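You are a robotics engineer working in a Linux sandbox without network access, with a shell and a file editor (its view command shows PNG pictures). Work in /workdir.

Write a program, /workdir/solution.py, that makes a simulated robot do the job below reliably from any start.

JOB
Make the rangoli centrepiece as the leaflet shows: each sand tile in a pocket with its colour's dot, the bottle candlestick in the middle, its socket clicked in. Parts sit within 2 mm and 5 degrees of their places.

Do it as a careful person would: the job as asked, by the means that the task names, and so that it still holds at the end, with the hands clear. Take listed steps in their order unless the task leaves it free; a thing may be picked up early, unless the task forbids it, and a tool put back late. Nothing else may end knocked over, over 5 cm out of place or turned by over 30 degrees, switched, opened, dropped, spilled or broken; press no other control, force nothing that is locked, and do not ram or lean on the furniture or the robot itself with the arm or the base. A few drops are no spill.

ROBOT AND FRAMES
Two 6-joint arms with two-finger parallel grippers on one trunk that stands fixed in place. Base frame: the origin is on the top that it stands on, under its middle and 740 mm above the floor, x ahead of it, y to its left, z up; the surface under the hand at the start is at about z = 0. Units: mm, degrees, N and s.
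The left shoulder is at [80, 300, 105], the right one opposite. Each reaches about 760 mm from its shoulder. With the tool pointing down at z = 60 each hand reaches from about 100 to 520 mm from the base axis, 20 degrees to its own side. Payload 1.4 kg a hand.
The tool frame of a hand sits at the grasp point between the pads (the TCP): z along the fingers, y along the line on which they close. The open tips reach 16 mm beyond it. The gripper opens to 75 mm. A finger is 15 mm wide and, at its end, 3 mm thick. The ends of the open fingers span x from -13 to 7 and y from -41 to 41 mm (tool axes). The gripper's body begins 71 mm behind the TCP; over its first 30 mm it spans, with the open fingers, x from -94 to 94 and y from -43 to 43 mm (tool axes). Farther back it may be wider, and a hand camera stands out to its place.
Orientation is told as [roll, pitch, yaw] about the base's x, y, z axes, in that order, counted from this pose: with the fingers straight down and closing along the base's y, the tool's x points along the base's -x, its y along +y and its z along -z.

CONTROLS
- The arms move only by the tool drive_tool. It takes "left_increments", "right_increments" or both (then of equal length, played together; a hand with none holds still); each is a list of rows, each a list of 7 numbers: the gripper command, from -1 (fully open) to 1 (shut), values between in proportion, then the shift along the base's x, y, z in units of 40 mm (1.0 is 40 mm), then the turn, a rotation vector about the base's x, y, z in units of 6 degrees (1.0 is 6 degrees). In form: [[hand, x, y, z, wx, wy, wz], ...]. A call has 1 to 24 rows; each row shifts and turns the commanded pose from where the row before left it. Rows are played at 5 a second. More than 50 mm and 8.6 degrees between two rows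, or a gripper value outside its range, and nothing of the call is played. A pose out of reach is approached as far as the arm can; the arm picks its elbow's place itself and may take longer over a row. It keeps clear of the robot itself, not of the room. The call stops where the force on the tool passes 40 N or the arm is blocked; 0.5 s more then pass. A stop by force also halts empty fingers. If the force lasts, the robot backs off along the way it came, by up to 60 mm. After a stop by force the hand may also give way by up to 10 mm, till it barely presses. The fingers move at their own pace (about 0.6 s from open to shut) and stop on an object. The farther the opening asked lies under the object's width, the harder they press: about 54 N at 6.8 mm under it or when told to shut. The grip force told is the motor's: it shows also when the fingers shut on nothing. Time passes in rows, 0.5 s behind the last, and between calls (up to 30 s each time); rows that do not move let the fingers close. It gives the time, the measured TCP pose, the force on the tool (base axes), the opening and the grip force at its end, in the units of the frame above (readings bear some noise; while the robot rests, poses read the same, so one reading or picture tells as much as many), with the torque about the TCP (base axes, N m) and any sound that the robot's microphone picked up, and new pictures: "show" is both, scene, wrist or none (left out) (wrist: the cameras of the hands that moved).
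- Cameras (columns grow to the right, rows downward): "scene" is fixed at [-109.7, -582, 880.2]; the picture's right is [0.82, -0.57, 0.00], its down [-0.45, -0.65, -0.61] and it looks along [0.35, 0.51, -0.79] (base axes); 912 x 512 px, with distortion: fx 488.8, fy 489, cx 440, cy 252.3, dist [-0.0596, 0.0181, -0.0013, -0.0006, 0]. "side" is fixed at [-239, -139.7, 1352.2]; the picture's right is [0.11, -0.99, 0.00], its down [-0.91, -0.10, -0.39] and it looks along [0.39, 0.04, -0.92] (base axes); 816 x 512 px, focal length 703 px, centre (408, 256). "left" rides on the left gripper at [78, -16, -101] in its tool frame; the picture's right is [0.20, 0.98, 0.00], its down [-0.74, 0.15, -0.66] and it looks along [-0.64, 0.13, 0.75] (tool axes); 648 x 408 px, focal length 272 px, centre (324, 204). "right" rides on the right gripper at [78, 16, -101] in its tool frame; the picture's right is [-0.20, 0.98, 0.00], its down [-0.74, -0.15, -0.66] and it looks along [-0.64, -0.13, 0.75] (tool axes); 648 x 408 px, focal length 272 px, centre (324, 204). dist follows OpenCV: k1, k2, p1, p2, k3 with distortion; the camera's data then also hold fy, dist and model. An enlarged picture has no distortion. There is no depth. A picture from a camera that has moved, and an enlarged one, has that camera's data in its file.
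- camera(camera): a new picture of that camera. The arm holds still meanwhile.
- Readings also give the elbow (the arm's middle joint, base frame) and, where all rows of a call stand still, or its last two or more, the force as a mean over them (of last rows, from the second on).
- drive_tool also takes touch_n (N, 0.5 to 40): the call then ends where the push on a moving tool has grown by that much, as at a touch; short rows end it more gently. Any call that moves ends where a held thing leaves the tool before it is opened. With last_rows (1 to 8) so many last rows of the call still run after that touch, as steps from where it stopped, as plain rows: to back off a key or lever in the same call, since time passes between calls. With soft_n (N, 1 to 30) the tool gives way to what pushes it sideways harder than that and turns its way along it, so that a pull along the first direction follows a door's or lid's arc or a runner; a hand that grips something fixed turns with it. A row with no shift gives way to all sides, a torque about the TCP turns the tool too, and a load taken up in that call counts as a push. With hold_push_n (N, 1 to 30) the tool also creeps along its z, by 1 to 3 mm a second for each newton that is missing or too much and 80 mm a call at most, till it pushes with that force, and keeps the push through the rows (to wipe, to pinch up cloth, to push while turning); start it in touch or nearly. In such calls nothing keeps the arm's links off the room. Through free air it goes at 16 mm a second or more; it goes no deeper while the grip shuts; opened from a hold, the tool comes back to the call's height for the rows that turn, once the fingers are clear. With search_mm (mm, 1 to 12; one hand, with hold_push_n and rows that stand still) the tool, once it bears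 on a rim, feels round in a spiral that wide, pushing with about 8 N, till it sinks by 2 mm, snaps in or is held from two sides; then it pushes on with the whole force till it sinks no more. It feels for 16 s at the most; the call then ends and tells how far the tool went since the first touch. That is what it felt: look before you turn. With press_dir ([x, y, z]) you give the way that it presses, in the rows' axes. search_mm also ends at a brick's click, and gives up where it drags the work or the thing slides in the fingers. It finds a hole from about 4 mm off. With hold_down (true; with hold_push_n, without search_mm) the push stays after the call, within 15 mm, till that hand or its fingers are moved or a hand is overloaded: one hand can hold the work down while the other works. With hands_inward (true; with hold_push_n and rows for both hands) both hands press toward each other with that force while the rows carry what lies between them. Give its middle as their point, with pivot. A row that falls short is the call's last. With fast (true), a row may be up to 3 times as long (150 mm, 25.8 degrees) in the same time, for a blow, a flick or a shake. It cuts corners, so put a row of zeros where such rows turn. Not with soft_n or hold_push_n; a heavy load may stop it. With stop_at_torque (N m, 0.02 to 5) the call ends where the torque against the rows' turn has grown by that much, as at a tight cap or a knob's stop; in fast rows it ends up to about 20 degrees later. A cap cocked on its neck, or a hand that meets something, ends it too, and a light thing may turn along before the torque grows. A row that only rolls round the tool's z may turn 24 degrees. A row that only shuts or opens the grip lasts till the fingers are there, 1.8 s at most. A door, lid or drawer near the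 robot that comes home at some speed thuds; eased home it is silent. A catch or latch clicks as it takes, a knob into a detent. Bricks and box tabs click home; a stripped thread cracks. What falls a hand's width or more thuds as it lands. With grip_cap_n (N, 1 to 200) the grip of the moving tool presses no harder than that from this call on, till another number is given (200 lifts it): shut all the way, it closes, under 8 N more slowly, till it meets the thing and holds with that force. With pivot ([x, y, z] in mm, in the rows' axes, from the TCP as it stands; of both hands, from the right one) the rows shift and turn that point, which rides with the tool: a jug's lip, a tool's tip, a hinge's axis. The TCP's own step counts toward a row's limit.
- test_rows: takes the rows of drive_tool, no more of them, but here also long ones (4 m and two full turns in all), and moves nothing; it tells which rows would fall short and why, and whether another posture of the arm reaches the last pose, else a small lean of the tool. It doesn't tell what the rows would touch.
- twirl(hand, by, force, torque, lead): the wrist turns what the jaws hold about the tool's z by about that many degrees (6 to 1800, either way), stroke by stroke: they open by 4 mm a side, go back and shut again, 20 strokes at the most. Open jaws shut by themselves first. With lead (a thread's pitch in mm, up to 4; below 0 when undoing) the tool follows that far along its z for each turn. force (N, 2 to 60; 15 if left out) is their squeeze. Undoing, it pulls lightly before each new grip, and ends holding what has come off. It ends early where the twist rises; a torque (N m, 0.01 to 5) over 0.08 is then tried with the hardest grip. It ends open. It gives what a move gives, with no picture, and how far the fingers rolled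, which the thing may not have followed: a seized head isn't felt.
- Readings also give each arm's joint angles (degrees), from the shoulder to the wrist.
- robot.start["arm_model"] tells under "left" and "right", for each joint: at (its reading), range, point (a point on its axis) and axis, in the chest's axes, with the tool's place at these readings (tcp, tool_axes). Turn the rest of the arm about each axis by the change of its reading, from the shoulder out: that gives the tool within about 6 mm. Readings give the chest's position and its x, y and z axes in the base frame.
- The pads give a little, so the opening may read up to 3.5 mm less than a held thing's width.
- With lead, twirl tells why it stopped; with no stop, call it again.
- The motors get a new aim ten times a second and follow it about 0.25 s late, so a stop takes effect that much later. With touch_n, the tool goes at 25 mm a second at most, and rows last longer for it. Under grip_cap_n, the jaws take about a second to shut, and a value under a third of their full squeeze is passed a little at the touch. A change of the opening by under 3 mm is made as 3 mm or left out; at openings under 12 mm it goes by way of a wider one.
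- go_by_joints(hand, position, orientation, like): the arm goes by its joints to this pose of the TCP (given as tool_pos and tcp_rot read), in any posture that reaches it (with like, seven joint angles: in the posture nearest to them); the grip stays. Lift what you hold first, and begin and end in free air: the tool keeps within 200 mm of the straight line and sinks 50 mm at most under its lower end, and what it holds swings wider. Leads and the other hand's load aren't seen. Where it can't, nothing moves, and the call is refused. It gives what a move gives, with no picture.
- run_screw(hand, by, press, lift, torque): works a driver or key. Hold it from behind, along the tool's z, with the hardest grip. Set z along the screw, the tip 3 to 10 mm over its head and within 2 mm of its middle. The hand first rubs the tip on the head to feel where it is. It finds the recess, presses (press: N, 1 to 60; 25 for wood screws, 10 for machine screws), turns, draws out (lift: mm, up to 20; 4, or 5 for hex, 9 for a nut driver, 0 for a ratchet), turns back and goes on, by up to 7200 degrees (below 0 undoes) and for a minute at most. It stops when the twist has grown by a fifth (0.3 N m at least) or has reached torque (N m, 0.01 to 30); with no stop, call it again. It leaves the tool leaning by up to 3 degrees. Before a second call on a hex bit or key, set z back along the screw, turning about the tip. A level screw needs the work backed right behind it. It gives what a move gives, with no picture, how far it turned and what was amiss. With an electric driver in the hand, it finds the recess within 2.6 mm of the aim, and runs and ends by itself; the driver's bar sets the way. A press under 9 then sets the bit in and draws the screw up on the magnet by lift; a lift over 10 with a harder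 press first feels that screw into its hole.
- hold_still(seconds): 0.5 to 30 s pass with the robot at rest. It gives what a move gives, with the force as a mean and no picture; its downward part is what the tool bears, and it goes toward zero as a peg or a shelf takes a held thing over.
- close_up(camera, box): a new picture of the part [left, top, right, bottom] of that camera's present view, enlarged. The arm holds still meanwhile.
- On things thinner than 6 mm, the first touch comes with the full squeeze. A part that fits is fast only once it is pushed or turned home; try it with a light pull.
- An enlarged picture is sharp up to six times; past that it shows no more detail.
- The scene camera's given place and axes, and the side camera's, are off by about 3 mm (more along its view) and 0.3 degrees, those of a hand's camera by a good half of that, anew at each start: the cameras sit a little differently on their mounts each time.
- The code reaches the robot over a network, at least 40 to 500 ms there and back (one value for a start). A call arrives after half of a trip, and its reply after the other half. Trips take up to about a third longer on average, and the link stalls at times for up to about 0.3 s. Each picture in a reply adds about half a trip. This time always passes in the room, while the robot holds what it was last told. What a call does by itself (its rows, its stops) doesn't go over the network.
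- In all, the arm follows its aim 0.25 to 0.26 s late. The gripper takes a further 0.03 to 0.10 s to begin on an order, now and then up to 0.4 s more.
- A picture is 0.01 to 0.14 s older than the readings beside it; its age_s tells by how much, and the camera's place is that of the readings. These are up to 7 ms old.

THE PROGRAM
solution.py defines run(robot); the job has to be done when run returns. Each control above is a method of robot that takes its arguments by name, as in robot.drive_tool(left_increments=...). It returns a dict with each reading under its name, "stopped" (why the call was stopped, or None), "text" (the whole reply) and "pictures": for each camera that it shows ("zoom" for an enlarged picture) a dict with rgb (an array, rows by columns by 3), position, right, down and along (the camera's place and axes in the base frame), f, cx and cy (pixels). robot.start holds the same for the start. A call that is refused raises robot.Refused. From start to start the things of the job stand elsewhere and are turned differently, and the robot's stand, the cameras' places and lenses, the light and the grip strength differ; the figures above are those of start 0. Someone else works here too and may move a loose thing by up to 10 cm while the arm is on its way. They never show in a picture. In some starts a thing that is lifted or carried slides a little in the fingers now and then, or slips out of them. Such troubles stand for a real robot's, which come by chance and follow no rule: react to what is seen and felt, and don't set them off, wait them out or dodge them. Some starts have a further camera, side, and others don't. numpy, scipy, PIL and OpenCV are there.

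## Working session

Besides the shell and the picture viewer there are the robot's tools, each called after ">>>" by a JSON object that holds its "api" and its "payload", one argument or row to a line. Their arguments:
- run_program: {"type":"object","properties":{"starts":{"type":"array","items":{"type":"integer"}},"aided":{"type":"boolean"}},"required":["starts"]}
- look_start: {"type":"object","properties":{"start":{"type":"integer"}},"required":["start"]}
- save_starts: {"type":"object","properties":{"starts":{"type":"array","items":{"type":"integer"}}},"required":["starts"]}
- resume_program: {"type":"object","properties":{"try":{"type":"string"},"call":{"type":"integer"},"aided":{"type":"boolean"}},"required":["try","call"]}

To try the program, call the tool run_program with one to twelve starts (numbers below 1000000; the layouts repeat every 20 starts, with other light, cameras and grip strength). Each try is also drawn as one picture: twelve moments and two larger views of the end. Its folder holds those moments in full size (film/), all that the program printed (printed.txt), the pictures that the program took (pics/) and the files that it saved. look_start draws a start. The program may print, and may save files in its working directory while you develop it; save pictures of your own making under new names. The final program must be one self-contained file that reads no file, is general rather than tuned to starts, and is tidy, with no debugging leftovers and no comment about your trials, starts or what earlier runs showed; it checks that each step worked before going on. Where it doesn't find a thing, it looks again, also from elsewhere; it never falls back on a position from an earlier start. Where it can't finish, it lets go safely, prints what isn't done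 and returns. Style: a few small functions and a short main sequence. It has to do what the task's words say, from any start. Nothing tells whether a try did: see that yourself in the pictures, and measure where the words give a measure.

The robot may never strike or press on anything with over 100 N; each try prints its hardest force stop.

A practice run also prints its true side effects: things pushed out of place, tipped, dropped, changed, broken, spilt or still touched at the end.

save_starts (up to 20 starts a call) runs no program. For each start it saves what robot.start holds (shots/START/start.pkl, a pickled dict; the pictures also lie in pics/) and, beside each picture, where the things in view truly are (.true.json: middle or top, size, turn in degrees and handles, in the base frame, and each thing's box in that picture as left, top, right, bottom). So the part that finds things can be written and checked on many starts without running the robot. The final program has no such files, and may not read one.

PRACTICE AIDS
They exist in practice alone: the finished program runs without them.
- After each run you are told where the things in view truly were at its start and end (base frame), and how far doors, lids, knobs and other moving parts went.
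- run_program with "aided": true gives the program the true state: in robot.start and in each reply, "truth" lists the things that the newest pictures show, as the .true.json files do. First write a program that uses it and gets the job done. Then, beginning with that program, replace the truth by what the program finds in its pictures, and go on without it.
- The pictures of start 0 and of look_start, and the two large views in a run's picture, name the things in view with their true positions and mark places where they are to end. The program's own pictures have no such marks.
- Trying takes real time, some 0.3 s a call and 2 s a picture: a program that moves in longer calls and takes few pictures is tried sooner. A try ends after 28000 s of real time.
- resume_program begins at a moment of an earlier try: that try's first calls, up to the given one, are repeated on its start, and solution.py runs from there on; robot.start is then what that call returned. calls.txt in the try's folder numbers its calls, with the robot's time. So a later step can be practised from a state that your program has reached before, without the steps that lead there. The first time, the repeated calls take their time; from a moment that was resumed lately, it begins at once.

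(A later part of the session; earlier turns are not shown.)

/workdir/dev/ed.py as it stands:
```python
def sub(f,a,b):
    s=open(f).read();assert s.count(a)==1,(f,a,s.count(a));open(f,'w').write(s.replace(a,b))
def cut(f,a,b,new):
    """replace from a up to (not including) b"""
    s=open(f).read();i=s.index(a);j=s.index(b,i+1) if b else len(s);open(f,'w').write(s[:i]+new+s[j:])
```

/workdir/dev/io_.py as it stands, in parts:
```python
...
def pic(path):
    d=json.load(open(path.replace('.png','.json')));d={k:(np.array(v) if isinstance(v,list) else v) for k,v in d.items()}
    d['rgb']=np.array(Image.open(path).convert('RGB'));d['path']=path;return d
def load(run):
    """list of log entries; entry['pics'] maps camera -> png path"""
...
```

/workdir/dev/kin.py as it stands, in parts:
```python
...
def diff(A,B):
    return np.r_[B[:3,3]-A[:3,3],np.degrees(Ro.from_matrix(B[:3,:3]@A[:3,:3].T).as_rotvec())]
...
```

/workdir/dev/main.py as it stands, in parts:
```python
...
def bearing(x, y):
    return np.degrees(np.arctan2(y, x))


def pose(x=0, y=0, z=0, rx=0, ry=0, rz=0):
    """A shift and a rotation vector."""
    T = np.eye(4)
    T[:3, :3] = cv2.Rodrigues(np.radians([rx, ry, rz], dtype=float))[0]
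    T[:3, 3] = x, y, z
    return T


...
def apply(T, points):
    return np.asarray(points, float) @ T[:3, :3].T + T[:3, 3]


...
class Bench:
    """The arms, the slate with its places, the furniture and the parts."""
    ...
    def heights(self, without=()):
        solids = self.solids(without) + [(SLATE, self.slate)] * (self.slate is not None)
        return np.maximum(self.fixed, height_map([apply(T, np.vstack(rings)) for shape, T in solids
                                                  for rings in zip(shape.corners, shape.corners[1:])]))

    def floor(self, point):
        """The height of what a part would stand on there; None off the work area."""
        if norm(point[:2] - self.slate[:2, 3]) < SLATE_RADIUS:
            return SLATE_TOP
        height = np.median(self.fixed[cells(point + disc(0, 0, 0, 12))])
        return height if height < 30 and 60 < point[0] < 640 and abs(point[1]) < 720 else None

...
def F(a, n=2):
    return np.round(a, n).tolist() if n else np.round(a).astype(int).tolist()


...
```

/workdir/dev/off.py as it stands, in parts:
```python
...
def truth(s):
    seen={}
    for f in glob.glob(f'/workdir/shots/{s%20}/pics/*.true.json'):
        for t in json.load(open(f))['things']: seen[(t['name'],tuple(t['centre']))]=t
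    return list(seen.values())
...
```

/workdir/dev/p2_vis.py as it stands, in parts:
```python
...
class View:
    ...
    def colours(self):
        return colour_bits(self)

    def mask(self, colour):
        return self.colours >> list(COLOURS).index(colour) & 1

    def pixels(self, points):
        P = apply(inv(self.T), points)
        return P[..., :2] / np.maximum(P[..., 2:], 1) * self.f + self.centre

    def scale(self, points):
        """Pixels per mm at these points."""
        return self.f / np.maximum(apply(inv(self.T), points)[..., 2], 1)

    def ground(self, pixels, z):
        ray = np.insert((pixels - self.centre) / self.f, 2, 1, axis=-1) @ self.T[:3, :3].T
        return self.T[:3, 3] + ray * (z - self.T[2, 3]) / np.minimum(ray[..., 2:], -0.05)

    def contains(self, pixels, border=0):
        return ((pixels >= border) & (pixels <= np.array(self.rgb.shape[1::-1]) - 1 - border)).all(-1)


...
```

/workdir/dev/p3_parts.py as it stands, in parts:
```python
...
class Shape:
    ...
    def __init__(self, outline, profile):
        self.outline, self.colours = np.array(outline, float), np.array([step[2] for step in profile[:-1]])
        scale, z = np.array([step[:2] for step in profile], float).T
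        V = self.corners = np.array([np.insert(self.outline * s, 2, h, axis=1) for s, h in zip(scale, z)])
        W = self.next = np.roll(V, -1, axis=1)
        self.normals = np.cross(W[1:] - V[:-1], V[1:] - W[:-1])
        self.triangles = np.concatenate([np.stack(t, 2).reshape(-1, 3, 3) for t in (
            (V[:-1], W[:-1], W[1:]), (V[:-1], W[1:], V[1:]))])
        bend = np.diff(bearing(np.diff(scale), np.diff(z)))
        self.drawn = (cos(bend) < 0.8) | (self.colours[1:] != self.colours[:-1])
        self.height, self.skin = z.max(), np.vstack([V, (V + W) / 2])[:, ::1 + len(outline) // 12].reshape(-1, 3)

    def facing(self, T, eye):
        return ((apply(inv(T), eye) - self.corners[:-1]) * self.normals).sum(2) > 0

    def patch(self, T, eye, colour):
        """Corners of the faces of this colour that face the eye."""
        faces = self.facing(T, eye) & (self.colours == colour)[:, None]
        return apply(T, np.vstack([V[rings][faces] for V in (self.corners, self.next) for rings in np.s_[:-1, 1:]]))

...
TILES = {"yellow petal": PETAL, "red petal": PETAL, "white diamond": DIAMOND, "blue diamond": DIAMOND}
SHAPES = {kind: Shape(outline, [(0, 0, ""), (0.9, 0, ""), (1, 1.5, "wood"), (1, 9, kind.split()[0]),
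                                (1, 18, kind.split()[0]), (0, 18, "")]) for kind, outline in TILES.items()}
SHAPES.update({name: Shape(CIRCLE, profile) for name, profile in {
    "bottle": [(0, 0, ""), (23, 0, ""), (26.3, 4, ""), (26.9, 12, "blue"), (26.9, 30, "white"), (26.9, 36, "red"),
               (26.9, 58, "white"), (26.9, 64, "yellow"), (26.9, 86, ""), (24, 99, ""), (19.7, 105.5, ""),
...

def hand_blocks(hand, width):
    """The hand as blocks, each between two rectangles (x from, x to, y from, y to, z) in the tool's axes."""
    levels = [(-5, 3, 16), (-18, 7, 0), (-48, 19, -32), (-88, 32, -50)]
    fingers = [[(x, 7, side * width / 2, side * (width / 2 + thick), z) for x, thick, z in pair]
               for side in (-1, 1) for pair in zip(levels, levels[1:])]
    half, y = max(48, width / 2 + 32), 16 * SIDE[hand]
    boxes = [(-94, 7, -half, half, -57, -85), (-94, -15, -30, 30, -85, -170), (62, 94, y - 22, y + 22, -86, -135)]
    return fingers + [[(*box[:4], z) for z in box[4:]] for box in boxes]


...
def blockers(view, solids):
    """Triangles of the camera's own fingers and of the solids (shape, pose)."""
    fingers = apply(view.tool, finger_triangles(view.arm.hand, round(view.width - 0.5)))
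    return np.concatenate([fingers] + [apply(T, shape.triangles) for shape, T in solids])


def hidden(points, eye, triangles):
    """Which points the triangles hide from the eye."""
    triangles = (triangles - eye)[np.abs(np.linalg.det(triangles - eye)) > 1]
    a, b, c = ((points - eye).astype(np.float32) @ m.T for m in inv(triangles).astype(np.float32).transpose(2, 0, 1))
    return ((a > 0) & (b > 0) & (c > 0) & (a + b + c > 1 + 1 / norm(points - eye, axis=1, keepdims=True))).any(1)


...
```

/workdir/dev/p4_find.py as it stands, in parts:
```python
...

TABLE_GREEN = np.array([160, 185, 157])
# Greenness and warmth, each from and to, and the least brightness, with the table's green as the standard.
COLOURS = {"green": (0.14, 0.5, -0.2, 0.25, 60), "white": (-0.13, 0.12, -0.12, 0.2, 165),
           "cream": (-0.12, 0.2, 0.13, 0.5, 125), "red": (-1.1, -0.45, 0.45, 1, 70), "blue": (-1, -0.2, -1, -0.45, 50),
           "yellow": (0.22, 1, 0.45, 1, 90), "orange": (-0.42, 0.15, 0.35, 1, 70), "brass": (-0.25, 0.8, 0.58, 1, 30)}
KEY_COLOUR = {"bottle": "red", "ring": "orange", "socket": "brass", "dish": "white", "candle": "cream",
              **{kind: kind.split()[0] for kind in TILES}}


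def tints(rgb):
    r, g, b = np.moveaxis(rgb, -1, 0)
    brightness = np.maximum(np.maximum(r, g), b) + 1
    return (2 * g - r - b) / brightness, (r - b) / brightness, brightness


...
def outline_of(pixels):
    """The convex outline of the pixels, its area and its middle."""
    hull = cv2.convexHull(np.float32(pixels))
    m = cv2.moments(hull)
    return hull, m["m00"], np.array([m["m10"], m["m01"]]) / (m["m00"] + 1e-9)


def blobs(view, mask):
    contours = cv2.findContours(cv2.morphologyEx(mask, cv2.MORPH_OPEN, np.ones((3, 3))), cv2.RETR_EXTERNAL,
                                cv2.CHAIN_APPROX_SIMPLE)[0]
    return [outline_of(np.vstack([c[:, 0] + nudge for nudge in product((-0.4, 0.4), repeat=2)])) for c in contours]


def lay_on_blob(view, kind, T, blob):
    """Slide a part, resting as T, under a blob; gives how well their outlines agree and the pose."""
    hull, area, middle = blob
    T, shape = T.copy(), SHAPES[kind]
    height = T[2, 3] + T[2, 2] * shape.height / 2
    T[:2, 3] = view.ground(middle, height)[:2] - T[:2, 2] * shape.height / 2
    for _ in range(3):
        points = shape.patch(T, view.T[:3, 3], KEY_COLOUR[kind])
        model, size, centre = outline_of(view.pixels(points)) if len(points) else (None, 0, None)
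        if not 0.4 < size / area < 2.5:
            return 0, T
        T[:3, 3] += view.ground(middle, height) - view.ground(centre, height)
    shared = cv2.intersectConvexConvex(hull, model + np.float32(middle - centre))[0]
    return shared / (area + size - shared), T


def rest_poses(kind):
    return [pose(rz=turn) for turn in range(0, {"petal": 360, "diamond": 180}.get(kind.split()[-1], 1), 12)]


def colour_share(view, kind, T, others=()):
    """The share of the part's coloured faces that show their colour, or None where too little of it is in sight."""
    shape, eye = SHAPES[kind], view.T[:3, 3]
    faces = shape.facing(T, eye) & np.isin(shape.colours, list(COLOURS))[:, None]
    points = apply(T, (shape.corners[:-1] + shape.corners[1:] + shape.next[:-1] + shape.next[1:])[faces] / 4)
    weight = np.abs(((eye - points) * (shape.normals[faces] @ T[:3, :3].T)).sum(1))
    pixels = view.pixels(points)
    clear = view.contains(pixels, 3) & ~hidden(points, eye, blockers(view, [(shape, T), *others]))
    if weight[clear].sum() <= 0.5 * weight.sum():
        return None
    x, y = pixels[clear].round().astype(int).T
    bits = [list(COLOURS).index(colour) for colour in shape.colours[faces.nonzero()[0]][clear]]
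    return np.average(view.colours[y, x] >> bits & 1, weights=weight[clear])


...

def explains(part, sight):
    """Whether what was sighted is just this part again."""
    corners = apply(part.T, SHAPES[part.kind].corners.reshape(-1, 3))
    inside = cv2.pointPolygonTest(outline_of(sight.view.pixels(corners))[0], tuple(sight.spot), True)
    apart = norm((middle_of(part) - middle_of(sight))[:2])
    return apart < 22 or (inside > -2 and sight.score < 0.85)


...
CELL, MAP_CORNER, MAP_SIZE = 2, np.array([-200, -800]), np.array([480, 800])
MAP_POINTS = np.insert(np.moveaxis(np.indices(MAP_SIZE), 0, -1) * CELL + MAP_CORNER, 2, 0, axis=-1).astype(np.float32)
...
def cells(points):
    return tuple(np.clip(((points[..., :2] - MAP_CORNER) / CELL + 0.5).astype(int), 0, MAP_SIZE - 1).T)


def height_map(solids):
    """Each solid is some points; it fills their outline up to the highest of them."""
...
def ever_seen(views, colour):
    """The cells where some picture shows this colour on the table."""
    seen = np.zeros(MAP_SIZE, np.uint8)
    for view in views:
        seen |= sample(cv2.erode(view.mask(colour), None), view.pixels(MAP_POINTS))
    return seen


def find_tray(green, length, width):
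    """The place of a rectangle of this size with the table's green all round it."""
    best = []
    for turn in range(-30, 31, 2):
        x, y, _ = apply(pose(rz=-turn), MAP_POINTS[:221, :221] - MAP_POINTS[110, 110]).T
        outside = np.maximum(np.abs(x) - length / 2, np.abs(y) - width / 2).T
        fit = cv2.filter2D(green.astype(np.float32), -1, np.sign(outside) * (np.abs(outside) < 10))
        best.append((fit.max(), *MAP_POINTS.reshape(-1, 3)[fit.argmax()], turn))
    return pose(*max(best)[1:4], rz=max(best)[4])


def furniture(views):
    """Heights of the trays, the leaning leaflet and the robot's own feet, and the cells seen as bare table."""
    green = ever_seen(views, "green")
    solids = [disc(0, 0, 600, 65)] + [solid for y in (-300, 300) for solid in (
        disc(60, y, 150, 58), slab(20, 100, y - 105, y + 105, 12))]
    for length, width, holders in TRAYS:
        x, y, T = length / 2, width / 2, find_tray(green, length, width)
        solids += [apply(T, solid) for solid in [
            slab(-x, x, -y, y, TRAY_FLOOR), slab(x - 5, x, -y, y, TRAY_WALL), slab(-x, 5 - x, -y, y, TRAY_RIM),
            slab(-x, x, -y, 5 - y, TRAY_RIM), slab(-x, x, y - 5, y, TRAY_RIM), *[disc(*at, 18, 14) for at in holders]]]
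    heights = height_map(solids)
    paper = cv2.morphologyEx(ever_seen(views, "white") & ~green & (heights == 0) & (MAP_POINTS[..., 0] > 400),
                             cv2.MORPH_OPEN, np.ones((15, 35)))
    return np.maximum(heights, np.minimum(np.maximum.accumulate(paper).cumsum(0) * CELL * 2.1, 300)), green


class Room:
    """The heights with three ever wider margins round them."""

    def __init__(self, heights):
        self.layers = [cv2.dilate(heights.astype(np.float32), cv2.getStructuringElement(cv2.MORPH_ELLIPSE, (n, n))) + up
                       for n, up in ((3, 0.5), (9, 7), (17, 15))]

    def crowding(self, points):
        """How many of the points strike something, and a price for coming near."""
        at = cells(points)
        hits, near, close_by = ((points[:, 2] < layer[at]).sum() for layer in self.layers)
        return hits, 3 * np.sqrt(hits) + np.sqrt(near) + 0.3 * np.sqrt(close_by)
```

View /workdir/v/a.png

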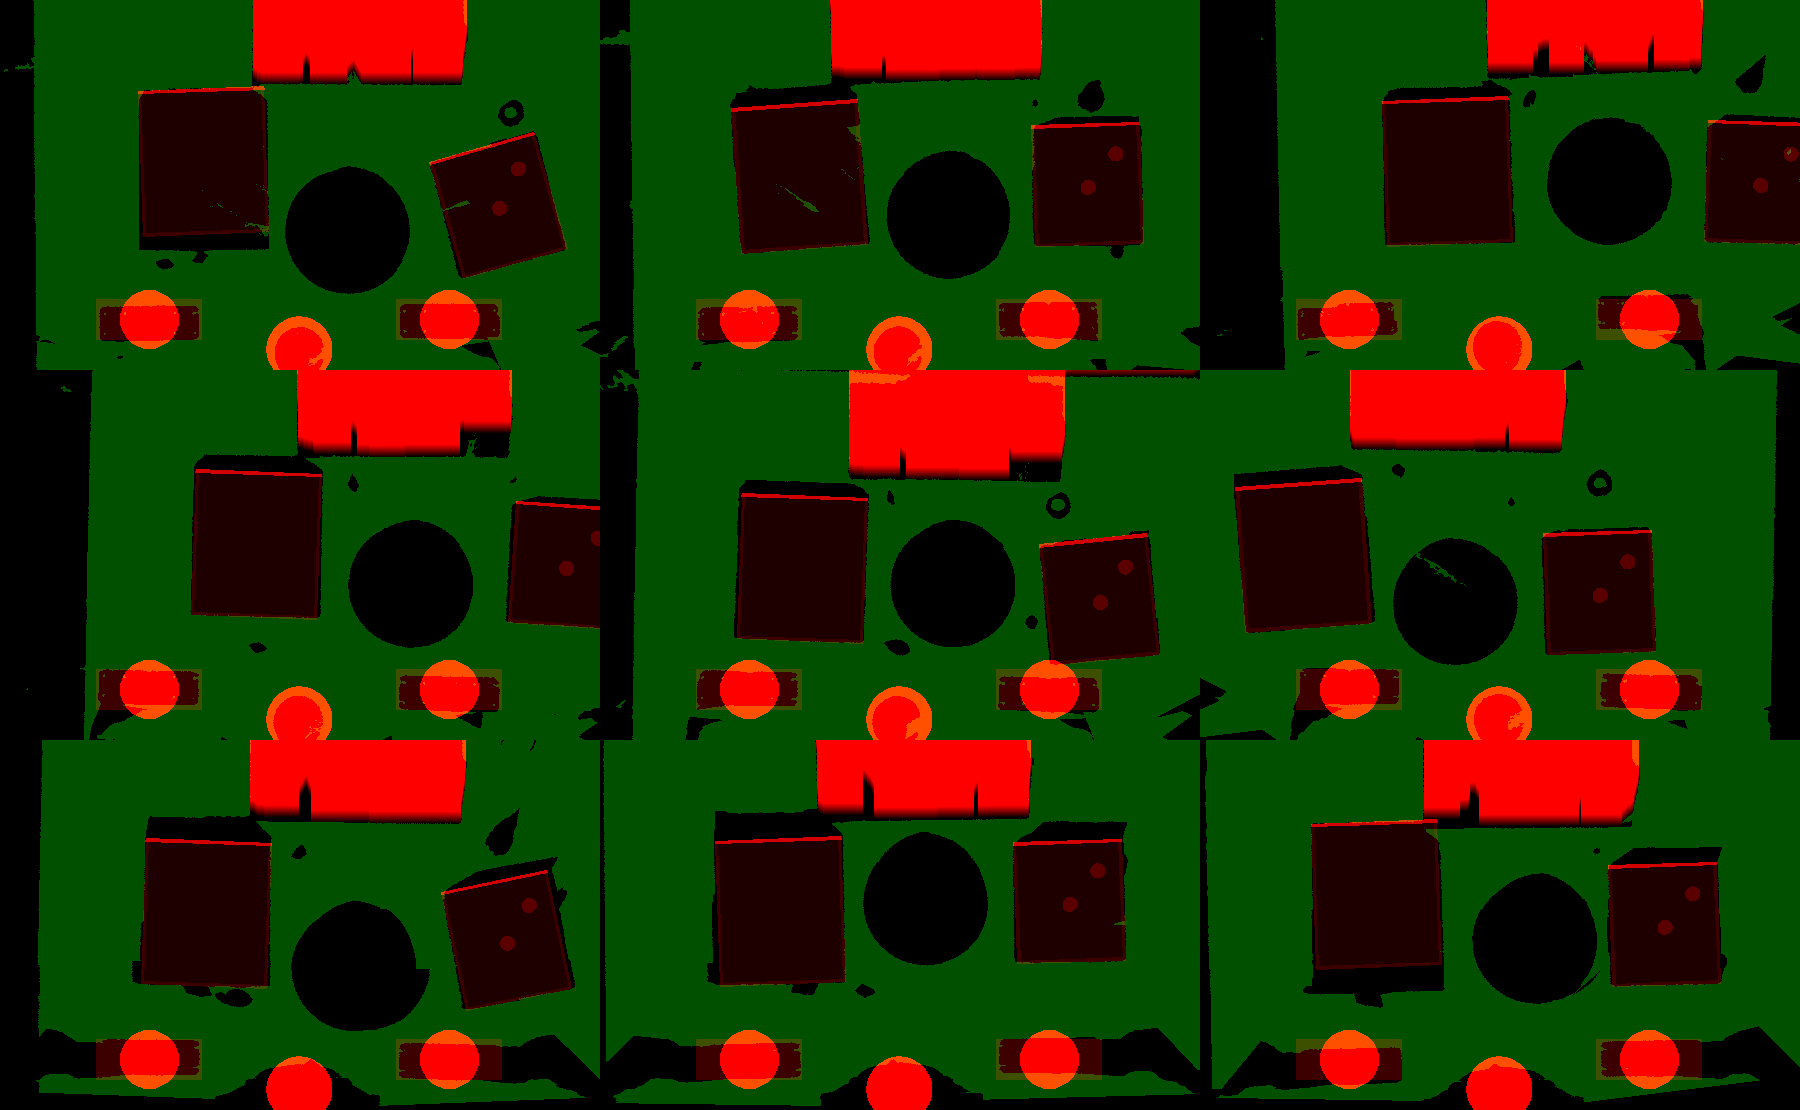

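```bash
cd /workdir/dev; python - <<'E'
from ed import *
sub('p4_find.py','''    """The place of a rectangle of this size with the table's green all round it."""''','''    """The place of a rectangle of this size with the table's green round it; its far wall hides the green there."""''')
sub('p4_find.py','''        x, y, _ = apply(pose(rz=-turn), MAP_POINTS[:221, :221] - MAP_POINTS[110, 110]).T
        outside = np.maximum(np.abs(x) - length / 2, np.abs(y) - width / 2).T
        fit = cv2.filter2D(green.astype(np.float32), -1, np.sign(outside) * (np.abs(outside) < 10))
''','''        x, y, _ = np.moveaxis(apply(pose(rz=-turn), MAP_POINTS[:221, :221] - MAP_POINTS[110, 110]), -1, 0)
        outside = np.maximum(np.abs(x) - length / 2, np.abs(y) - width / 2)
        fit = cv2.filter2D(green.astype(np.float32), -1, np.sign(outside) * (np.abs(outside) < 10) * (x < length / 2))
''')
cut('p4_find.py','    paper = cv2.morphologyEx','\n\nclass Room','''    paper = ever_seen(views, "white") & ~green & (heights == 0) & (np.abs(MAP_POINTS[..., 0] - 550) < 130)
    paper = cv2.morphologyEx(paper, cv2.MORPH_OPEN, np.ones((15, 35)))
    leaflet = height_map([MAP_POINTS[paper > 0] + [0, 0, 1]] * int(paper.any()))
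    return np.maximum(heights, np.minimum(np.maximum.accumulate(leaflet).cumsum(0) * CELL * 2.1, 300)), green
''')
# shapes: colours
cut('p3_parts.py','    "bottle": [(0, 0','\n\n\ndef hand_blocks','''    "bottle": [(0, 0, ""), (23, 0, ""), (26.3, 4, "glass"), (26.9, 12, "blue"), (26.9, 30, "band"), (26.9, 36, "red"),
               (26.9, 58, "band"), (26.9, 64, "yellow"), (26.9, 86, "glass"), (24, 99, ""), (19.7, 105.5, ""),
               (14.3, 110.5, ""), (12.8, 115, "glass"), (13.2, 122, "blue"), (13, 136, "glass"), (12.1, 137.5, ""),
               (13.5, 144, ""), (12.6, 150, ""), (9.5, 150, ""), (9.5, 125, "")],
    "ring": [(15, 0, ""), (23, 0, "orange"), (23, 12, "orange"), (15, 12, ""), (15, 0, ""), (23, 0, "")],
    "socket": [(0, 0, ""), (7.5, 0, ""), (8.7, 3, ""), (8.7, 14, "brass"), (17, 14, "brass"), (17, 17, "brass"),
               (13, 17, "brass"), (13, 37.6, "brass"), (10.4, 37.6, "brass"), (10.4, 18, ""), (0, 18, "")],
    "dish": [(13.8, 0, ""), (27.3, 0, ""), (27.3, 11, "white"), (26, 11, "white"), (26, 3, "white"),
             (13.8, 3, ""), (13.8, 0, ""), (27.3, 0, "")],
    "candle": [(0, 0, ""), (10, 0, ""), (10, 15, "cream"), (10, 75, "white"), (0, 75, "")]}.items()})''')
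sub('p3_parts.py','''(self.colours[1:] != self.colours[:-1])''','''(self.colours[1:] != self.colours[:-1]) & named[1:] & named[:-1]''')
sub('p3_parts.py','''        bend = np.diff(bearing(np.diff(scale), np.diff(z)))''','''        bend, named = np.diff(bearing(np.diff(scale), np.diff(z))), self.colours != ""''')
sub('p3_parts.py','''[(0, 0, ""), (0.9, 0, ""), (1, 1.5, "wood")''','''[(0, 0, ""), (0.9, 0, "foot"), (1, 1.5, "wood")''')
sub('p3_parts.py','''    def patch(self, T, eye, colour):
        """Corners of the faces of this colour that face the eye."""
        faces = self.facing(T, eye) & (self.colours == colour)[:, None]''','''    def patch(self, T, eye, colours):
        """Corners of the faces of these colours that face the eye."""
        faces = self.facing(T, eye) & np.isin(self.colours, colours)[:, None]''')
cut('p4_find.py','TABLE_GREEN','\n\n\ndef tints','''TABLE_GREEN = np.array([160, 185, 157])
# Greenness and warmth, each from and to, and the least brightness, with the table's green as the standard.
COLOURS = {"green": (0.14, 0.5, -0.2, 0.25, 60), "white": (-0.13, 0.12, -0.12, 0.2, 165),
           "cream": (-0.12, 0.2, 0.13, 0.5, 110), "red": (-1.1, -0.45, 0.45, 1, 60), "blue": (-1, -0.1, -1, -0.4, 40),
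           "yellow": (0.15, 1, 0.45, 1, 80), "orange": (-0.42, 0.15, 0.35, 1, 70), "brass": (-0.3, 0.8, 0.45, 1, 30)}
KEY_COLOURS = {"bottle": ["red", "yellow"], "ring": ["orange"], "socket": ["brass"], "dish": ["white"],
               "candle": ["cream", "white"], **{kind: kind.split()[:1] for kind in TILES}}''')
sub('p4_find.py','KEY_COLOUR[kind])\n        model','KEY_COLOURS[kind])\n        model')
cut('p4_find.py','def blobs','\n\n\ndef lay_on','''def blobs(view, colours):
    mask = cv2.morphologyEx(view.mask(*colours), cv2.MORPH_CLOSE, np.ones((4 * len(colours) - 3,) * 2))
    contours = cv2.findContours(cv2.morphologyEx(mask, cv2.MORPH_OPEN, np.ones((3, 3))), cv2.RETR_EXTERNAL,
                                cv2.CHAIN_APPROX_SIMPLE)[0]
    return [outline_of(np.vstack([c[:, 0] + nudge for nudge in product((-0.4, 0.4), repeat=2)])) for c in contours]''')
cut('p2_vis.py','    def mask','\n\n    def pixels','''    def mask(self, *colours):
        return np.minimum(self.colours & sum(1 << list(COLOURS).index(colour) for colour in colours), 1)''')
cut('p4_find.py','def colour_share','\n\n\ndef explains','''def colour_share(view, kind, T, others=(), heights=None):
    """The share of the part's coloured faces that show their colour, or None where too little of it is in sight."""
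    shape, eye = SHAPES[kind], view.T[:3, 3]
    faces = shape.facing(T, eye) & np.isin(shape.colours, list(COLOURS))[:, None]
    points = apply(T, (shape.corners[:-1] + shape.corners[1:] + shape.next[:-1] + shape.next[1:])[faces] / 4)
    weight = np.abs(((eye - points) * (shape.normals[faces] @ T[:3, :3].T)).sum(1))
    pixels = view.pixels(points)
    clear = view.contains(pixels, 3)
    if heights is not None:
        rays = np.linspace(points, eye, 150)
        clear &= (heights[cells(rays)].T < rays[..., 2] + 3).all(0)
    if clear.any():
        clear &= ~hidden(points, eye, blockers(view, [(shape, T), *others]))
    if weight[clear].sum() <= 0.5 * weight.sum():
        return None
    x, y = pixels[clear].round().astype(int).T
    bits = [list(COLOURS).index(colour) for colour in shape.colours[faces.nonzero()[0]][clear]]
    return np.average(view.colours[y, x] >> bits & 1, weights=weight[clear])


def find_parts(view, floor):
    """What a picture's colour blobs may be, each with a score up to 1."""
    found = []
    for kind, shape in SHAPES.items():
        for blob in blobs(view, KEY_COLOURS[kind]):
            place = view.ground(blob[2], shape.height / 3)
            if 80 < blob[1] / view.scale(place) ** 2 < 4000 and floor(place) is not None:
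                fits = [lay_on_blob(view, kind, pose(z=floor(place)) @ rest, blob) for rest in rest_poses(kind)]
                agreement, T = max(fits, key=lambda fit: fit[0])
                score = np.sqrt(agreement * (colour_share(view, kind, T) or 0)) if agreement > 0.55 else 0
                found.append(SimpleNamespace(kind=kind, T=T, score=score, view=view, spot=blob[2], place=None))
    return found''')
E
cat > t9.py <<'E'
from off import *
import pickle,time,sys
D=pickle.load(open('surv2.pkl','rb'))
for r,(A,V,S) in list(D.items())[int(sys.argv[1]):int(sys.argv[2])]:
    s=int(r.split('start')[1]);t=truth(s);off=S[:2,3]-t[0]['centre'][:2]
    L=load(r);st=dict(L[0]['r']);st['pictures']={k:pic(v) for k,v in L[0]['pics'].items()}
    b=Bench(SimpleNamespace(start=st));b.slate=S;V=list(V.values());b.fixed,b.green=furniture(V)
    t0=time.time()
    sights=[x for v in V for x in find_parts(v,b.floor) if x.score>.4]
    print(r,len(sights),round(time.time()-t0,1))
    done=[]
    for x in sorted(sights,key=lambda x:-x.score):
        if any(y.kind==x.kind and norm(y.T[:2,3]-x.T[:2,3])<15 for y in done): continue
        done.append(x)
        sh=[(colour_share(v,x.kind,x.T,(),b.fixed),float(v.scale(x.T[:3,3]))) for v in V];sh=[a for a in sh if a[0] is not None]
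        near=min(t[1:],key=lambda y:norm(np.array(y['centre'][:2])+off-x.T[:2,3]));d=np.array(near['centre'][:2])+off-x.T[:2,3]
        ok=x.kind in near['name'] and norm(d)<20
        if ok and x.kind in TILES and np.mean([a[0] for a in sh])>.7: continue
        print('  ',x.kind,F(x.T[:3,3],0),round(float(x.score),2),'OK' if ok else near['name'][:9] if norm(d)<60 else '-',F(d,0) if norm(d)<60 else '',len(sh),F(np.sort([a[0] for a in sh])[::-1][:8],1),round(np.mean([a[0] for a in sh]),2))
E
python t9.py 0 3
```

```text
009_start0 248 3.8
   socket [219, -366, 6] 0.98 -  7 [1.0, 1.0, 0.9, 0.9, 0.8, 0.8, 0.6] 0.86
   ring [472, -421, 0] 0.98 OK [-4, -3] 9 [1.0, 1.0, 1.0, 0.9, 0.9, 0.9, 0.8, 0.8] 0.88
   dish [223, -479, 6] 0.96 OK [-3, -1] 6 [1.0, 1.0, 1.0, 1.0, 1.0, 1.0] 0.98
   white diamond [414, 272, 6] 0.95 OK [2, -1] 9 [1.0, 0.9, 0.9, 0.8, 0.7, 0.6, 0.6, 0.4] 0.69
   socket [436, 105, 6] 0.94 yellow pe [2, -2] 11 [1.0, 0.9, 0.9, 0.9, 0.8, 0.8, 0.8, 0.7] 0.78
   bottle [339, -358, 6] 0.91 OK [1, -4] 8 [1.0, 1.0, 1.0, 1.0, 0.6, 0.6, 0.6, 0.0] 0.71
   white diamond [230, -465, 6] 0.9 drip dish [-9, -14] 7 [1.0, 1.0, 0.8, 0.8, 0.6, 0.5, 0.5] 0.74
   socket [326, 151, 6] 0.89 yellow pe [7, 3] 8 [1.0, 0.9, 0.9, 0.8, 0.8, 0.8, 0.7, 0.7] 0.84
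   socket [410, -349, 0] 0.89 -  1 [0.0] 0.0
   blue diamond [349, -348, 6] 0.89 striped s [-8, -14] 10 [1.0, 1.0, 1.0, 0.7, 0.3, 0.0, 0.0, 0.0] 0.4
   socket [276, 103, 6] 0.85 yellow pe [9, -7] 10 [0.9, 0.7, 0.7, 0.7, 0.7, 0.7, 0.6, 0.6] 0.68
   candle [302, -466, 6] 0.85 -  4 [0.8, 0.7, 0.7, 0.5] 0.69
   yellow petal [418, -511, 0] 0.84 -  6 [1.0, 0.0, 0.0, 0.0, 0.0, 0.0] 0.17
   socket [420, 113, 6] 0.83 yellow pe [18, -10] 10 [0.9, 0.7, 0.6, 0.5, 0.5, 0.5, 0.5, 0.5] 0.52
   blue diamond [433, -483, 0] 0.83 -  5 [0.0, 0.0, 0.0, 0.0, 0.0] 0.0
   socket [220, -345, 6] 0.82 -  10 [0.8, 0.8, 0.8, 0.8, 0.7, 0.4, 0.4, 0.3] 0.57
   ring [442, -400, 0] 0.82 orange ne [25, -24] 3 [0.3, 0.2, 0.2] 0.27
   candle [255, 165, 6] 0.82 white dia [-2, -3] 8 [0.8, 0.6, 0.0, 0.0, 0.0, 0.0, 0.0, 0.0] 0.18
   socket [325, 133, 6] 0.8 yellow pe [7, 21] 9 [0.9, 0.8, 0.5, 0.4, 0.4, 0.3, 0.3, 0.3] 0.45
   socket [412, 91, 6] 0.8 yellow pe [25, 12] 12 [0.8, 0.8, 0.6, 0.5, 0.5, 0.4, 0.2, 0.2] 0.38
   white diamond [486, -114, 29] 0.79 -  13 [1.0, 1.0, 1.0, 1.0, 1.0, 0.7, 0.6, 0.3] 0.52
   yellow petal [223, -386, 6] 0.79 -  10 [0.9, 0.8, 0.8, 0.4, 0.4, 0.3, 0.2, 0.0] 0.39
   red petal [372, -417, 6] 0.79 -  7 [1.0, 1.0, 0.0, 0.0, 0.0, 0.0, 0.0] 0.29
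   white diamond [525, -310, 25] 0.78 -  12 [1.0, 1.0, 1.0, 1.0, 1.0, 1.0, 1.0, 1.0] 0.78
   socket [279, 83, 6] 0.78 yellow pe [5, 14] 10 [0.9, 0.8, 0.7, 0.6, 0.6, 0.6, 0.5, 0.5] 0.58
   blue diamond [384, -411, 6] 0.78 -  7 [0.8, 0.0, 0.0, 0.0, 0.0, 0.0, 0.0] 0.12
   socket [547, -408, 0] 0.77 -  6 [0.9, 0.0, 0.0, 0.0, 0.0, 0.0] 0.15
   candle [186, 197, 0] 0.77 white dia [-1, 2] 10 [0.8, 0.2, 0.2, 0.0, 0.0, 0.0, 0.0, 0.0] 0.12
   red petal [341, -386, 6] 0.77 striped s [-1, 24] 8 [0.7, 0.3, 0.3, 0.2, 0.2, 0.0, 0.0, 0.0] 0.22
   yellow petal [335, -426, 6] 0.75 -  6 [0.8, 0.0, 0.0, 0.0, 0.0, 0.0] 0.13
   socket [426, 84, 6] 0.75 yellow pe [11, 20] 12 [0.9, 0.8, 0.5, 0.5, 0.4, 0.4, 0.3, 0.2] 0.37
   red petal [355, -373, 6] 0.73 striped s [-14, 11] 8 [0.7, 0.4, 0.2, 0.2, 0.2, 0.0, 0.0, 0.0] 0.22
   socket [448, -507, 0] 0.72 -  5 [0.0, 0.0, 0.0, 0.0, 0.0] 0.0
   yellow petal [376, -406, 6] 0.72 striped s [-36, 44] 6 [0.3, 0.0, 0.0, 0.0, 0.0, 0.0] 0.06
   candle [402, 275, 6] 0.71 white dia [14, -4] 9 [0.7, 0.1, 0.0, 0.0, 0.0, 0.0, 0.0, 0.0] 0.08
   red petal [404, -405, 3] 0.7 -  6 [0.5, 0.5, 0.0, 0.0, 0.0, 0.0] 0.16
   socket [443, -380, 0] 0.7 orange ne [25, -44] 5 [0.8, 0.6, 0.1, 0.0, 0.0] 0.29
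   socket [454, -406, 0] 0.69 orange ne [13, -17] 6 [0.8, 0.5, 0.5, 0.3, 0.3, 0.3] 0.44
   socket [335, -413, 6] 0.67 striped s [5, 51] 6 [0.8, 0.2, 0.0, 0.0, 0.0, 0.0] 0.16
   dish [299, -310, 6] 0.67 -  9 [0.7, 0.0, 0.0, 0.0, 0.0, 0.0, 0.0, 0.0] 0.08
   ring [358, -337, 6] 0.62 striped s [-18, -25] 10 [0.6, 0.3, 0.2, 0.1, 0.0, 0.0, 0.0, 0.0] 0.12
   yellow petal [386, -366, 6] 0.62 striped s [-46, 4] 9 [0.7, 0.1, 0.0, 0.0, 0.0, 0.0, 0.0, 0.0] 0.09
   yellow petal [356, -370, 6] 0.6 striped s [-16, 8] 8 [0.5, 0.3, 0.2, 0.1, 0.0, 0.0, 0.0, 0.0] 0.14
   blue diamond [386, -353, 6] 0.59 striped s [-46, -9] 9 [0.5, 0.0, 0.0, 0.0, 0.0, 0.0, 0.0, 0.0] 0.05
   socket [462, -425, 0] 0.58 orange ne [6, 1] 8 [0.6, 0.5, 0.5, 0.4, 0.4, 0.3, 0.2, 0.1] 0.39
   ring [456, -365, 0] 0.58 -  7 [0.6, 0.1, 0.0, 0.0, 0.0, 0.0, 0.0] 0.1
   white diamond [490, -65, 17] 0.56 -  11 [1.0, 0.5, 0.5, 0.4, 0.3, 0.0, 0.0, 0.0] 0.24
   candle [238, -190, 20] 0.55 -  18 [0.5, 0.2, 0.1, 0.0, 0.0, 0.0, 0.0, 0.0] 0.05
   candle [182, 219, 0] 0.52 white dia [3, -20] 9 [0.5, 0.1, 0.0, 0.0, 0.0, 0.0, 0.0, 0.0] 0.06
   ring [223, -372, 6] 0.52 -  12 [0.4, 0.4, 0.4, 0.3, 0.3, 0.2, 0.2, 0.1] 0.22
   blue diamond [329, -355, 6] 0.5 striped s [11, -7] 8 [1.0, 1.0, 0.4, 0.3, 0.2, 0.0, 0.0, 0.0] 0.36
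   yellow petal [220, -364, 6] 0.5 -  10 [0.7, 0.7, 0.6, 0.5, 0.5, 0.4, 0.3, 0.1] 0.4
   yellow petal [342, -360, 6] 0.49 striped s [-2, -1] 8 [0.5, 0.5, 0.4, 0.0, 0.0, 0.0, 0.0, 0.0] 0.17
   red petal [341, -355, 6] 0.49 striped s [0, -7] 10 [0.6, 0.5, 0.4, 0.2, 0.0, 0.0, 0.0, 0.0] 0.17
   bottle [284, 92, 6] 0.46 yellow pe [0, 4] 10 [0.3, 0.2, 0.2, 0.2, 0.2, 0.2, 0.2, 0.1] 0.16
009_start4 245 3.9
   ring [374, -334, 6] 0.99 OK [-5, -2] 12 [1.0, 1.0, 1.0, 1.0, 1.0, 1.0, 1.0, 1.0] 1.0
   socket [195, -429, 0] 0.96 -  4 [1.0, 1.0, 0.9, 0.6] 0.85
   dish [338, -433, 6] 0.96 OK [-5, 0] 5 [1.0, 1.0, 1.0, 1.0, 0.9] 0.98
   yellow petal [194, -431, 0] 0.93 -  5 [1.0, 0.8, 0.6, 0.5, 0.0] 0.57
   bottle [500, -376, 0] 0.89 OK [-4, -7] 7 [0.9, 0.8, 0.8, 0.7, 0.6, 0.6, 0.5] 0.7
   candle [500, -285, 0] 0.87 -  11 [0.9, 0.8, 0.8, 0.7, 0.5, 0.4, 0.4, 0.3] 0.49
   red petal [532, -383, 0] 0.86 striped s [-35, 0] 10 [0.9, 0.4, 0.4, 0.3, 0.2, 0.0, 0.0, 0.0] 0.22
   blue diamond [574, -575, 0] 0.86 -  7 [1.0, 0.0, 0.0, 0.0, 0.0, 0.0, 0.0] 0.14
   blue diamond [594, -442, 0] 0.86 -  7 [1.0, 0.0, 0.0, 0.0, 0.0, 0.0, 0.0] 0.14
   socket [252, 100, 6] 0.86 yellow pe [12, 4] 12 [0.9, 0.9, 0.9, 0.9, 0.8, 0.8, 0.7, 0.7] 0.77
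   blue diamond [506, -375, 0] 0.85 striped s [-10, -8] 11 [1.0, 0.9, 0.8, 0.4, 0.3, 0.3, 0.2, 0.0] 0.36
   socket [332, 171, 6] 0.85 yellow pe [19, -3] 10 [0.9, 0.8, 0.8, 0.7, 0.7, 0.6, 0.6, 0.6] 0.66
   socket [439, 119, 6] 0.84 yellow pe [7, -3] 9 [0.9, 0.8, 0.8, 0.8, 0.7, 0.7, 0.7, 0.6] 0.73
   red petal [536, -450, 0] 0.84 -  7 [1.0, 0.0, 0.0, 0.0, 0.0, 0.0, 0.0] 0.14
   blue diamond [493, -360, 0] 0.84 striped s [3, -23] 10 [1.0, 0.8, 0.8, 0.5, 0.5, 0.4, 0.3, 0.2] 0.46
   yellow petal [599, -552, 0] 0.83 -  9 [1.0, 0.0, 0.0, 0.0, 0.0, 0.0, 0.0, 0.0] 0.11
   red petal [509, -405, 0] 0.81 striped s [-12, 22] 9 [0.8, 0.7, 0.3, 0.1, 0.1, 0.1, 0.0, 0.0] 0.24
   socket [363, -322, 6] 0.81 orange ne [7, -14] 10 [0.9, 0.9, 0.9, 0.8, 0.6, 0.5, 0.5, 0.3] 0.59
   candle [260, 163, 6] 0.8 white dia [-1, -1] 9 [0.8, 0.4, 0.1, 0.0, 0.0, 0.0, 0.0, 0.0] 0.14
   socket [423, 104, 6] 0.8 yellow pe [23, 12] 12 [0.8, 0.8, 0.8, 0.6, 0.5, 0.5, 0.4, 0.3] 0.43
   socket [353, -308, 6] 0.79 orange ne [16, -28] 12 [0.9, 0.7, 0.7, 0.6, 0.5, 0.4, 0.4, 0.3] 0.42
   socket [258, 86, 6] 0.78 yellow pe [5, 18] 13 [0.9, 0.9, 0.8, 0.8, 0.8, 0.8, 0.8, 0.5] 0.65
   yellow petal [531, -402, 0] 0.76 striped s [-35, 20] 9 [0.8, 0.2, 0.2, 0.0, 0.0, 0.0, 0.0, 0.0] 0.13
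   socket [340, 148, 6] 0.76 yellow pe [11, 20] 10 [0.9, 0.8, 0.5, 0.5, 0.4, 0.3, 0.3, 0.3] 0.43
   ring [555, -523, 0] 0.75 -  9 [0.9, 0.1, 0.0, 0.0, 0.0, 0.0, 0.0, 0.0] 0.12
   socket [600, -341, 0] 0.74 -  7 [0.8, 0.0, 0.0, 0.0, 0.0, 0.0, 0.0] 0.11
   white diamond [260, -22, 20] 0.74 -  23 [0.7, 0.6, 0.6, 0.5, 0.4, 0.4, 0.3, 0.3] 0.2
   yellow petal [522, -369, 0] 0.73 striped s [-25, -14] 10 [0.7, 0.4, 0.2, 0.0, 0.0, 0.0, 0.0, 0.0] 0.13
   white diamond [522, 35, 6] 0.73 -  11 [1.0, 0.9, 0.9, 0.9, 0.8, 0.8, 0.7, 0.7] 0.75
   red petal [521, -373, 0] 0.73 striped s [-24, -10] 10 [0.7, 0.7, 0.3, 0.2, 0.2, 0.2, 0.0, 0.0] 0.23
   candle [485, -269, 0] 0.7 -  11 [1.0, 0.9, 0.9, 0.9, 0.9, 0.8, 0.8, 0.7] 0.79
   socket [586, -608, 0] 0.7 -  7 [0.7, 0.0, 0.0, 0.0, 0.0, 0.0, 0.0] 0.11
   white diamond [556, -318, 0] 0.7 -  13 [0.8, 0.0, 0.0, 0.0, 0.0, 0.0, 0.0, 0.0] 0.06
   socket [347, 175, 6] 0.69 yellow pe [4, -7] 11 [0.7, 0.7, 0.7, 0.7, 0.6, 0.6, 0.6, 0.6] 0.63
   white diamond [438, 317, 0] 0.69 white dia [-2, -27] 10 [0.8, 0.7, 0.4, 0.4, 0.0, 0.0, 0.0, 0.0] 0.23
   socket [575, -397, 0] 0.68 -  7 [1.0, 0.7, 0.4, 0.3, 0.0, 0.0, 0.0] 0.33
   white diamond [200, -153, 20] 0.65 -  21 [0.6, 0.4, 0.4, 0.4, 0.3, 0.3, 0.3, 0.3] 0.22
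   ring [557, -359, 0] 0.65 -  10 [0.6, 0.5, 0.2, 0.1, 0.1, 0.0, 0.0, 0.0] 0.15
   candle [406, 303, 6] 0.61 white dia [29, -13] 8 [0.6, 0.2, 0.0, 0.0, 0.0, 0.0, 0.0, 0.0] 0.11
   white diamond [300, -295, 6] 0.61 -  12 [1.0, 0.5, 0.0, 0.0, 0.0, 0.0, 0.0, 0.0] 0.13
   white diamond [339, -417, 6] 0.6 drip dish [-6, -16] 6 [1.0, 0.8, 0.6, 0.6, 0.5, 0.5] 0.66
   candle [243, 268, 6] 0.59 white dia [8, 10] 6 [0.6, 0.1, 0.0, 0.0, 0.0, 0.0] 0.11
   ring [533, -388, 0] 0.57 striped s [-37, 5] 10 [0.6, 0.4, 0.2, 0.2, 0.1, 0.0, 0.0, 0.0] 0.16
   socket [366, -338, 6] 0.56 orange ne [3, 2] 8 [0.5, 0.5, 0.5, 0.5, 0.4, 0.4, 0.3, 0.2] 0.42
   white diamond [522, -344, 0] 0.53 striped s [-26, -39] 10 [0.5, 0.1, 0.0, 0.0, 0.0, 0.0, 0.0, 0.0] 0.06
   candle [185, -147, 20] 0.45 -  16 [0.3, 0.1, 0.1, 0.0, 0.0, 0.0, 0.0, 0.0] 0.04
   candle [199, -155, 20] 0.42 -  17 [0.3, 0.1, 0.1, 0.0, 0.0, 0.0, 0.0, 0.0] 0.03
009_start7 196 2.7
   ring [251, -479, 6] 0.98 OK [-6, 2] 5 [1.0, 1.0, 1.0, 1.0, 0.9] 0.99
   socket [384, -458, 6] 0.97 -  6 [1.0, 0.9, 0.8, 0.8, 0.7, 0.4] 0.76
   yellow petal [440, 33, 6] 0.96 yellow pe [14, -21] 10 [1.0, 0.6, 0.4, 0.4, 0.4, 0.4, 0.3, 0.3] 0.45
   dish [272, -579, 6] 0.93 OK [-9, 2] 2 [1.0, 0.9] 0.95
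   candle [326, -557, 6] 0.92 -  3 [1.0, 0.8, 0.6] 0.81
   bottle [533, -493, 0] 0.91 OK [-4, -7] 9 [1.0, 1.0, 0.9, 0.9, 0.8, 0.8, 0.7, 0.7] 0.82
   blue diamond [526, -483, 0] 0.87 striped s [2, -17] 9 [1.0, 1.0, 0.9, 0.8, 0.7, 0.6, 0.5, 0.3] 0.65
   socket [441, 16, 6] 0.86 yellow pe [12, -4] 10 [0.9, 0.9, 0.8, 0.8, 0.8, 0.6, 0.6, 0.6] 0.69
   socket [369, -445, 6] 0.86 -  6 [0.8, 0.6, 0.6, 0.4, 0.3, 0.2] 0.49
   blue diamond [485, -41, 0] 0.85 blue diam [13, -24] 7 [1.0, 0.3, 0.2, 0.2, 0.2, 0.0, 0.0] 0.28
   socket [239, -11, 6] 0.85 yellow pe [11, 1] 7 [1.0, 1.0, 0.9, 0.9, 0.9, 0.8, 0.7] 0.87
   socket [337, 82, 6] 0.84 yellow pe [24, -12] 9 [0.9, 0.6, 0.5, 0.5, 0.5, 0.5, 0.4, 0.4] 0.5
   red petal [570, -510, 0] 0.84 striped s [-42, 10] 9 [0.9, 0.7, 0.4, 0.4, 0.3, 0.2, 0.0, 0.0] 0.33
   socket [347, 70, 6] 0.84 yellow pe [14, 0] 9 [0.9, 0.9, 0.9, 0.8, 0.7, 0.6, 0.6, 0.6] 0.71
   socket [431, 29, 6] 0.83 yellow pe [23, -17] 10 [0.9, 0.6, 0.5, 0.4, 0.4, 0.4, 0.3, 0.3] 0.41
   socket [245, -462, 6] 0.83 orange ne [0, -14] 5 [0.6, 0.6, 0.4, 0.3, 0.2] 0.43
   yellow petal [595, -560, 0] 0.82 -  7 [1.0, 0.4, 0.3, 0.0, 0.0, 0.0, 0.0] 0.24
   red petal [549, -528, 0] 0.82 striped s [-20, 28] 8 [0.8, 0.5, 0.4, 0.4, 0.2, 0.1, 0.0, 0.0] 0.31
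   candle [267, 187, 6] 0.81 white dia [3, -1] 5 [0.9, 0.2, 0.0, 0.0, 0.0] 0.22
   socket [255, -448, 6] 0.81 orange ne [-10, -29] 6 [0.9, 0.3, 0.3, 0.2, 0.2, 0.2] 0.35
   red petal [539, -515, 0] 0.79 striped s [-10, 16] 9 [0.8, 0.5, 0.5, 0.5, 0.4, 0.4, 0.2, 0.1] 0.39
   yellow petal [569, -560, 0] 0.78 -  8 [1.0, 0.6, 0.5, 0.1, 0.0, 0.0, 0.0, 0.0] 0.28
   socket [234, 4, 6] 0.78 yellow pe [16, -14] 6 [0.9, 0.5, 0.5, 0.4, 0.4, 0.4] 0.51
   ring [515, 545, 0] 0.76 -  6 [1.0, 0.8, 0.2, 0.0, 0.0, 0.0] 0.33
   socket [439, 1, 6] 0.75 yellow pe [14, 11] 10 [0.9, 0.8, 0.5, 0.5, 0.5, 0.4, 0.3, 0.2] 0.44
   yellow petal [604, -499, 0] 0.75 -  9 [0.9, 0.2, 0.1, 0.0, 0.0, 0.0, 0.0, 0.0] 0.13
   red petal [558, -497, 0] 0.74 striped s [-30, -3] 9 [0.7, 0.7, 0.5, 0.5, 0.4, 0.4, 0.2, 0.0] 0.38
   ring [560, 608, 0] 0.74 -  6 [1.0, 0.7, 0.7, 0.6, 0.6, 0.0] 0.61
   yellow petal [572, -532, 0] 0.72 striped s [-43, 32] 8 [0.8, 0.5, 0.2, 0.1, 0.0, 0.0, 0.0, 0.0] 0.2
   socket [617, -553, 0] 0.72 -  7 [1.0, 0.8, 0.7, 0.5, 0.0, 0.0, 0.0] 0.42
   blue diamond [622, -504, 0] 0.71 -  9 [0.7, 0.0, 0.0, 0.0, 0.0, 0.0, 0.0, 0.0] 0.08
   yellow petal [556, -506, 0] 0.7 striped s [-28, 7] 9 [0.6, 0.5, 0.3, 0.0, 0.0, 0.0, 0.0, 0.0] 0.17
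   blue diamond [512, -479, 0] 0.7 striped s [16, -20] 9 [0.8, 0.5, 0.4, 0.4, 0.4, 0.4, 0.4, 0.3] 0.42
   ring [514, 639, 0] 0.69 -  6 [1.0, 0.6, 0.5, 0.1, 0.0, 0.0] 0.38
   candle [275, 61, 6] 0.68 white dia [1, -15] 5 [0.7, 0.0, 0.0, 0.0, 0.0] 0.14
   ring [602, -667, 0] 0.68 -  7 [0.8, 0.0, 0.0, 0.0, 0.0, 0.0, 0.0] 0.11
   blue diamond [599, -539, 0] 0.67 -  8 [0.7, 0.0, 0.0, 0.0, 0.0, 0.0, 0.0, 0.0] 0.08
   white diamond [454, 196, 6] 0.63 OK [0, -10] 9 [0.7, 0.6, 0.6, 0.5, 0.5, 0.3, 0.2, 0.2] 0.44
   candle [261, 50, 6] 0.59 white dia [15, -4] 5 [0.5, 0.1, 0.0, 0.0, 0.0] 0.11
   ring [390, -466, 6] 0.58 -  7 [0.5, 0.3, 0.2, 0.2, 0.2, 0.1, 0.0] 0.22
   candle [252, 181, 6] 0.54 white dia [18, 6] 5 [0.6, 0.4, 0.2, 0.0, 0.0] 0.24
   socket [244, -478, 6] 0.52 orange ne [1, 2] 5 [0.5, 0.5, 0.5, 0.4, 0.3] 0.45
   red petal [534, -498, 0] 0.47 striped s [-6, -2] 9 [0.8, 0.6, 0.4, 0.4, 0.2, 0.2, 0.1, 0.1] 0.3
   candle [419, 190, 6] 0.45 white dia [34, -4] 9 [0.4, 0.0, 0.0, 0.0, 0.0, 0.0, 0.0, 0.0] 0.04
```

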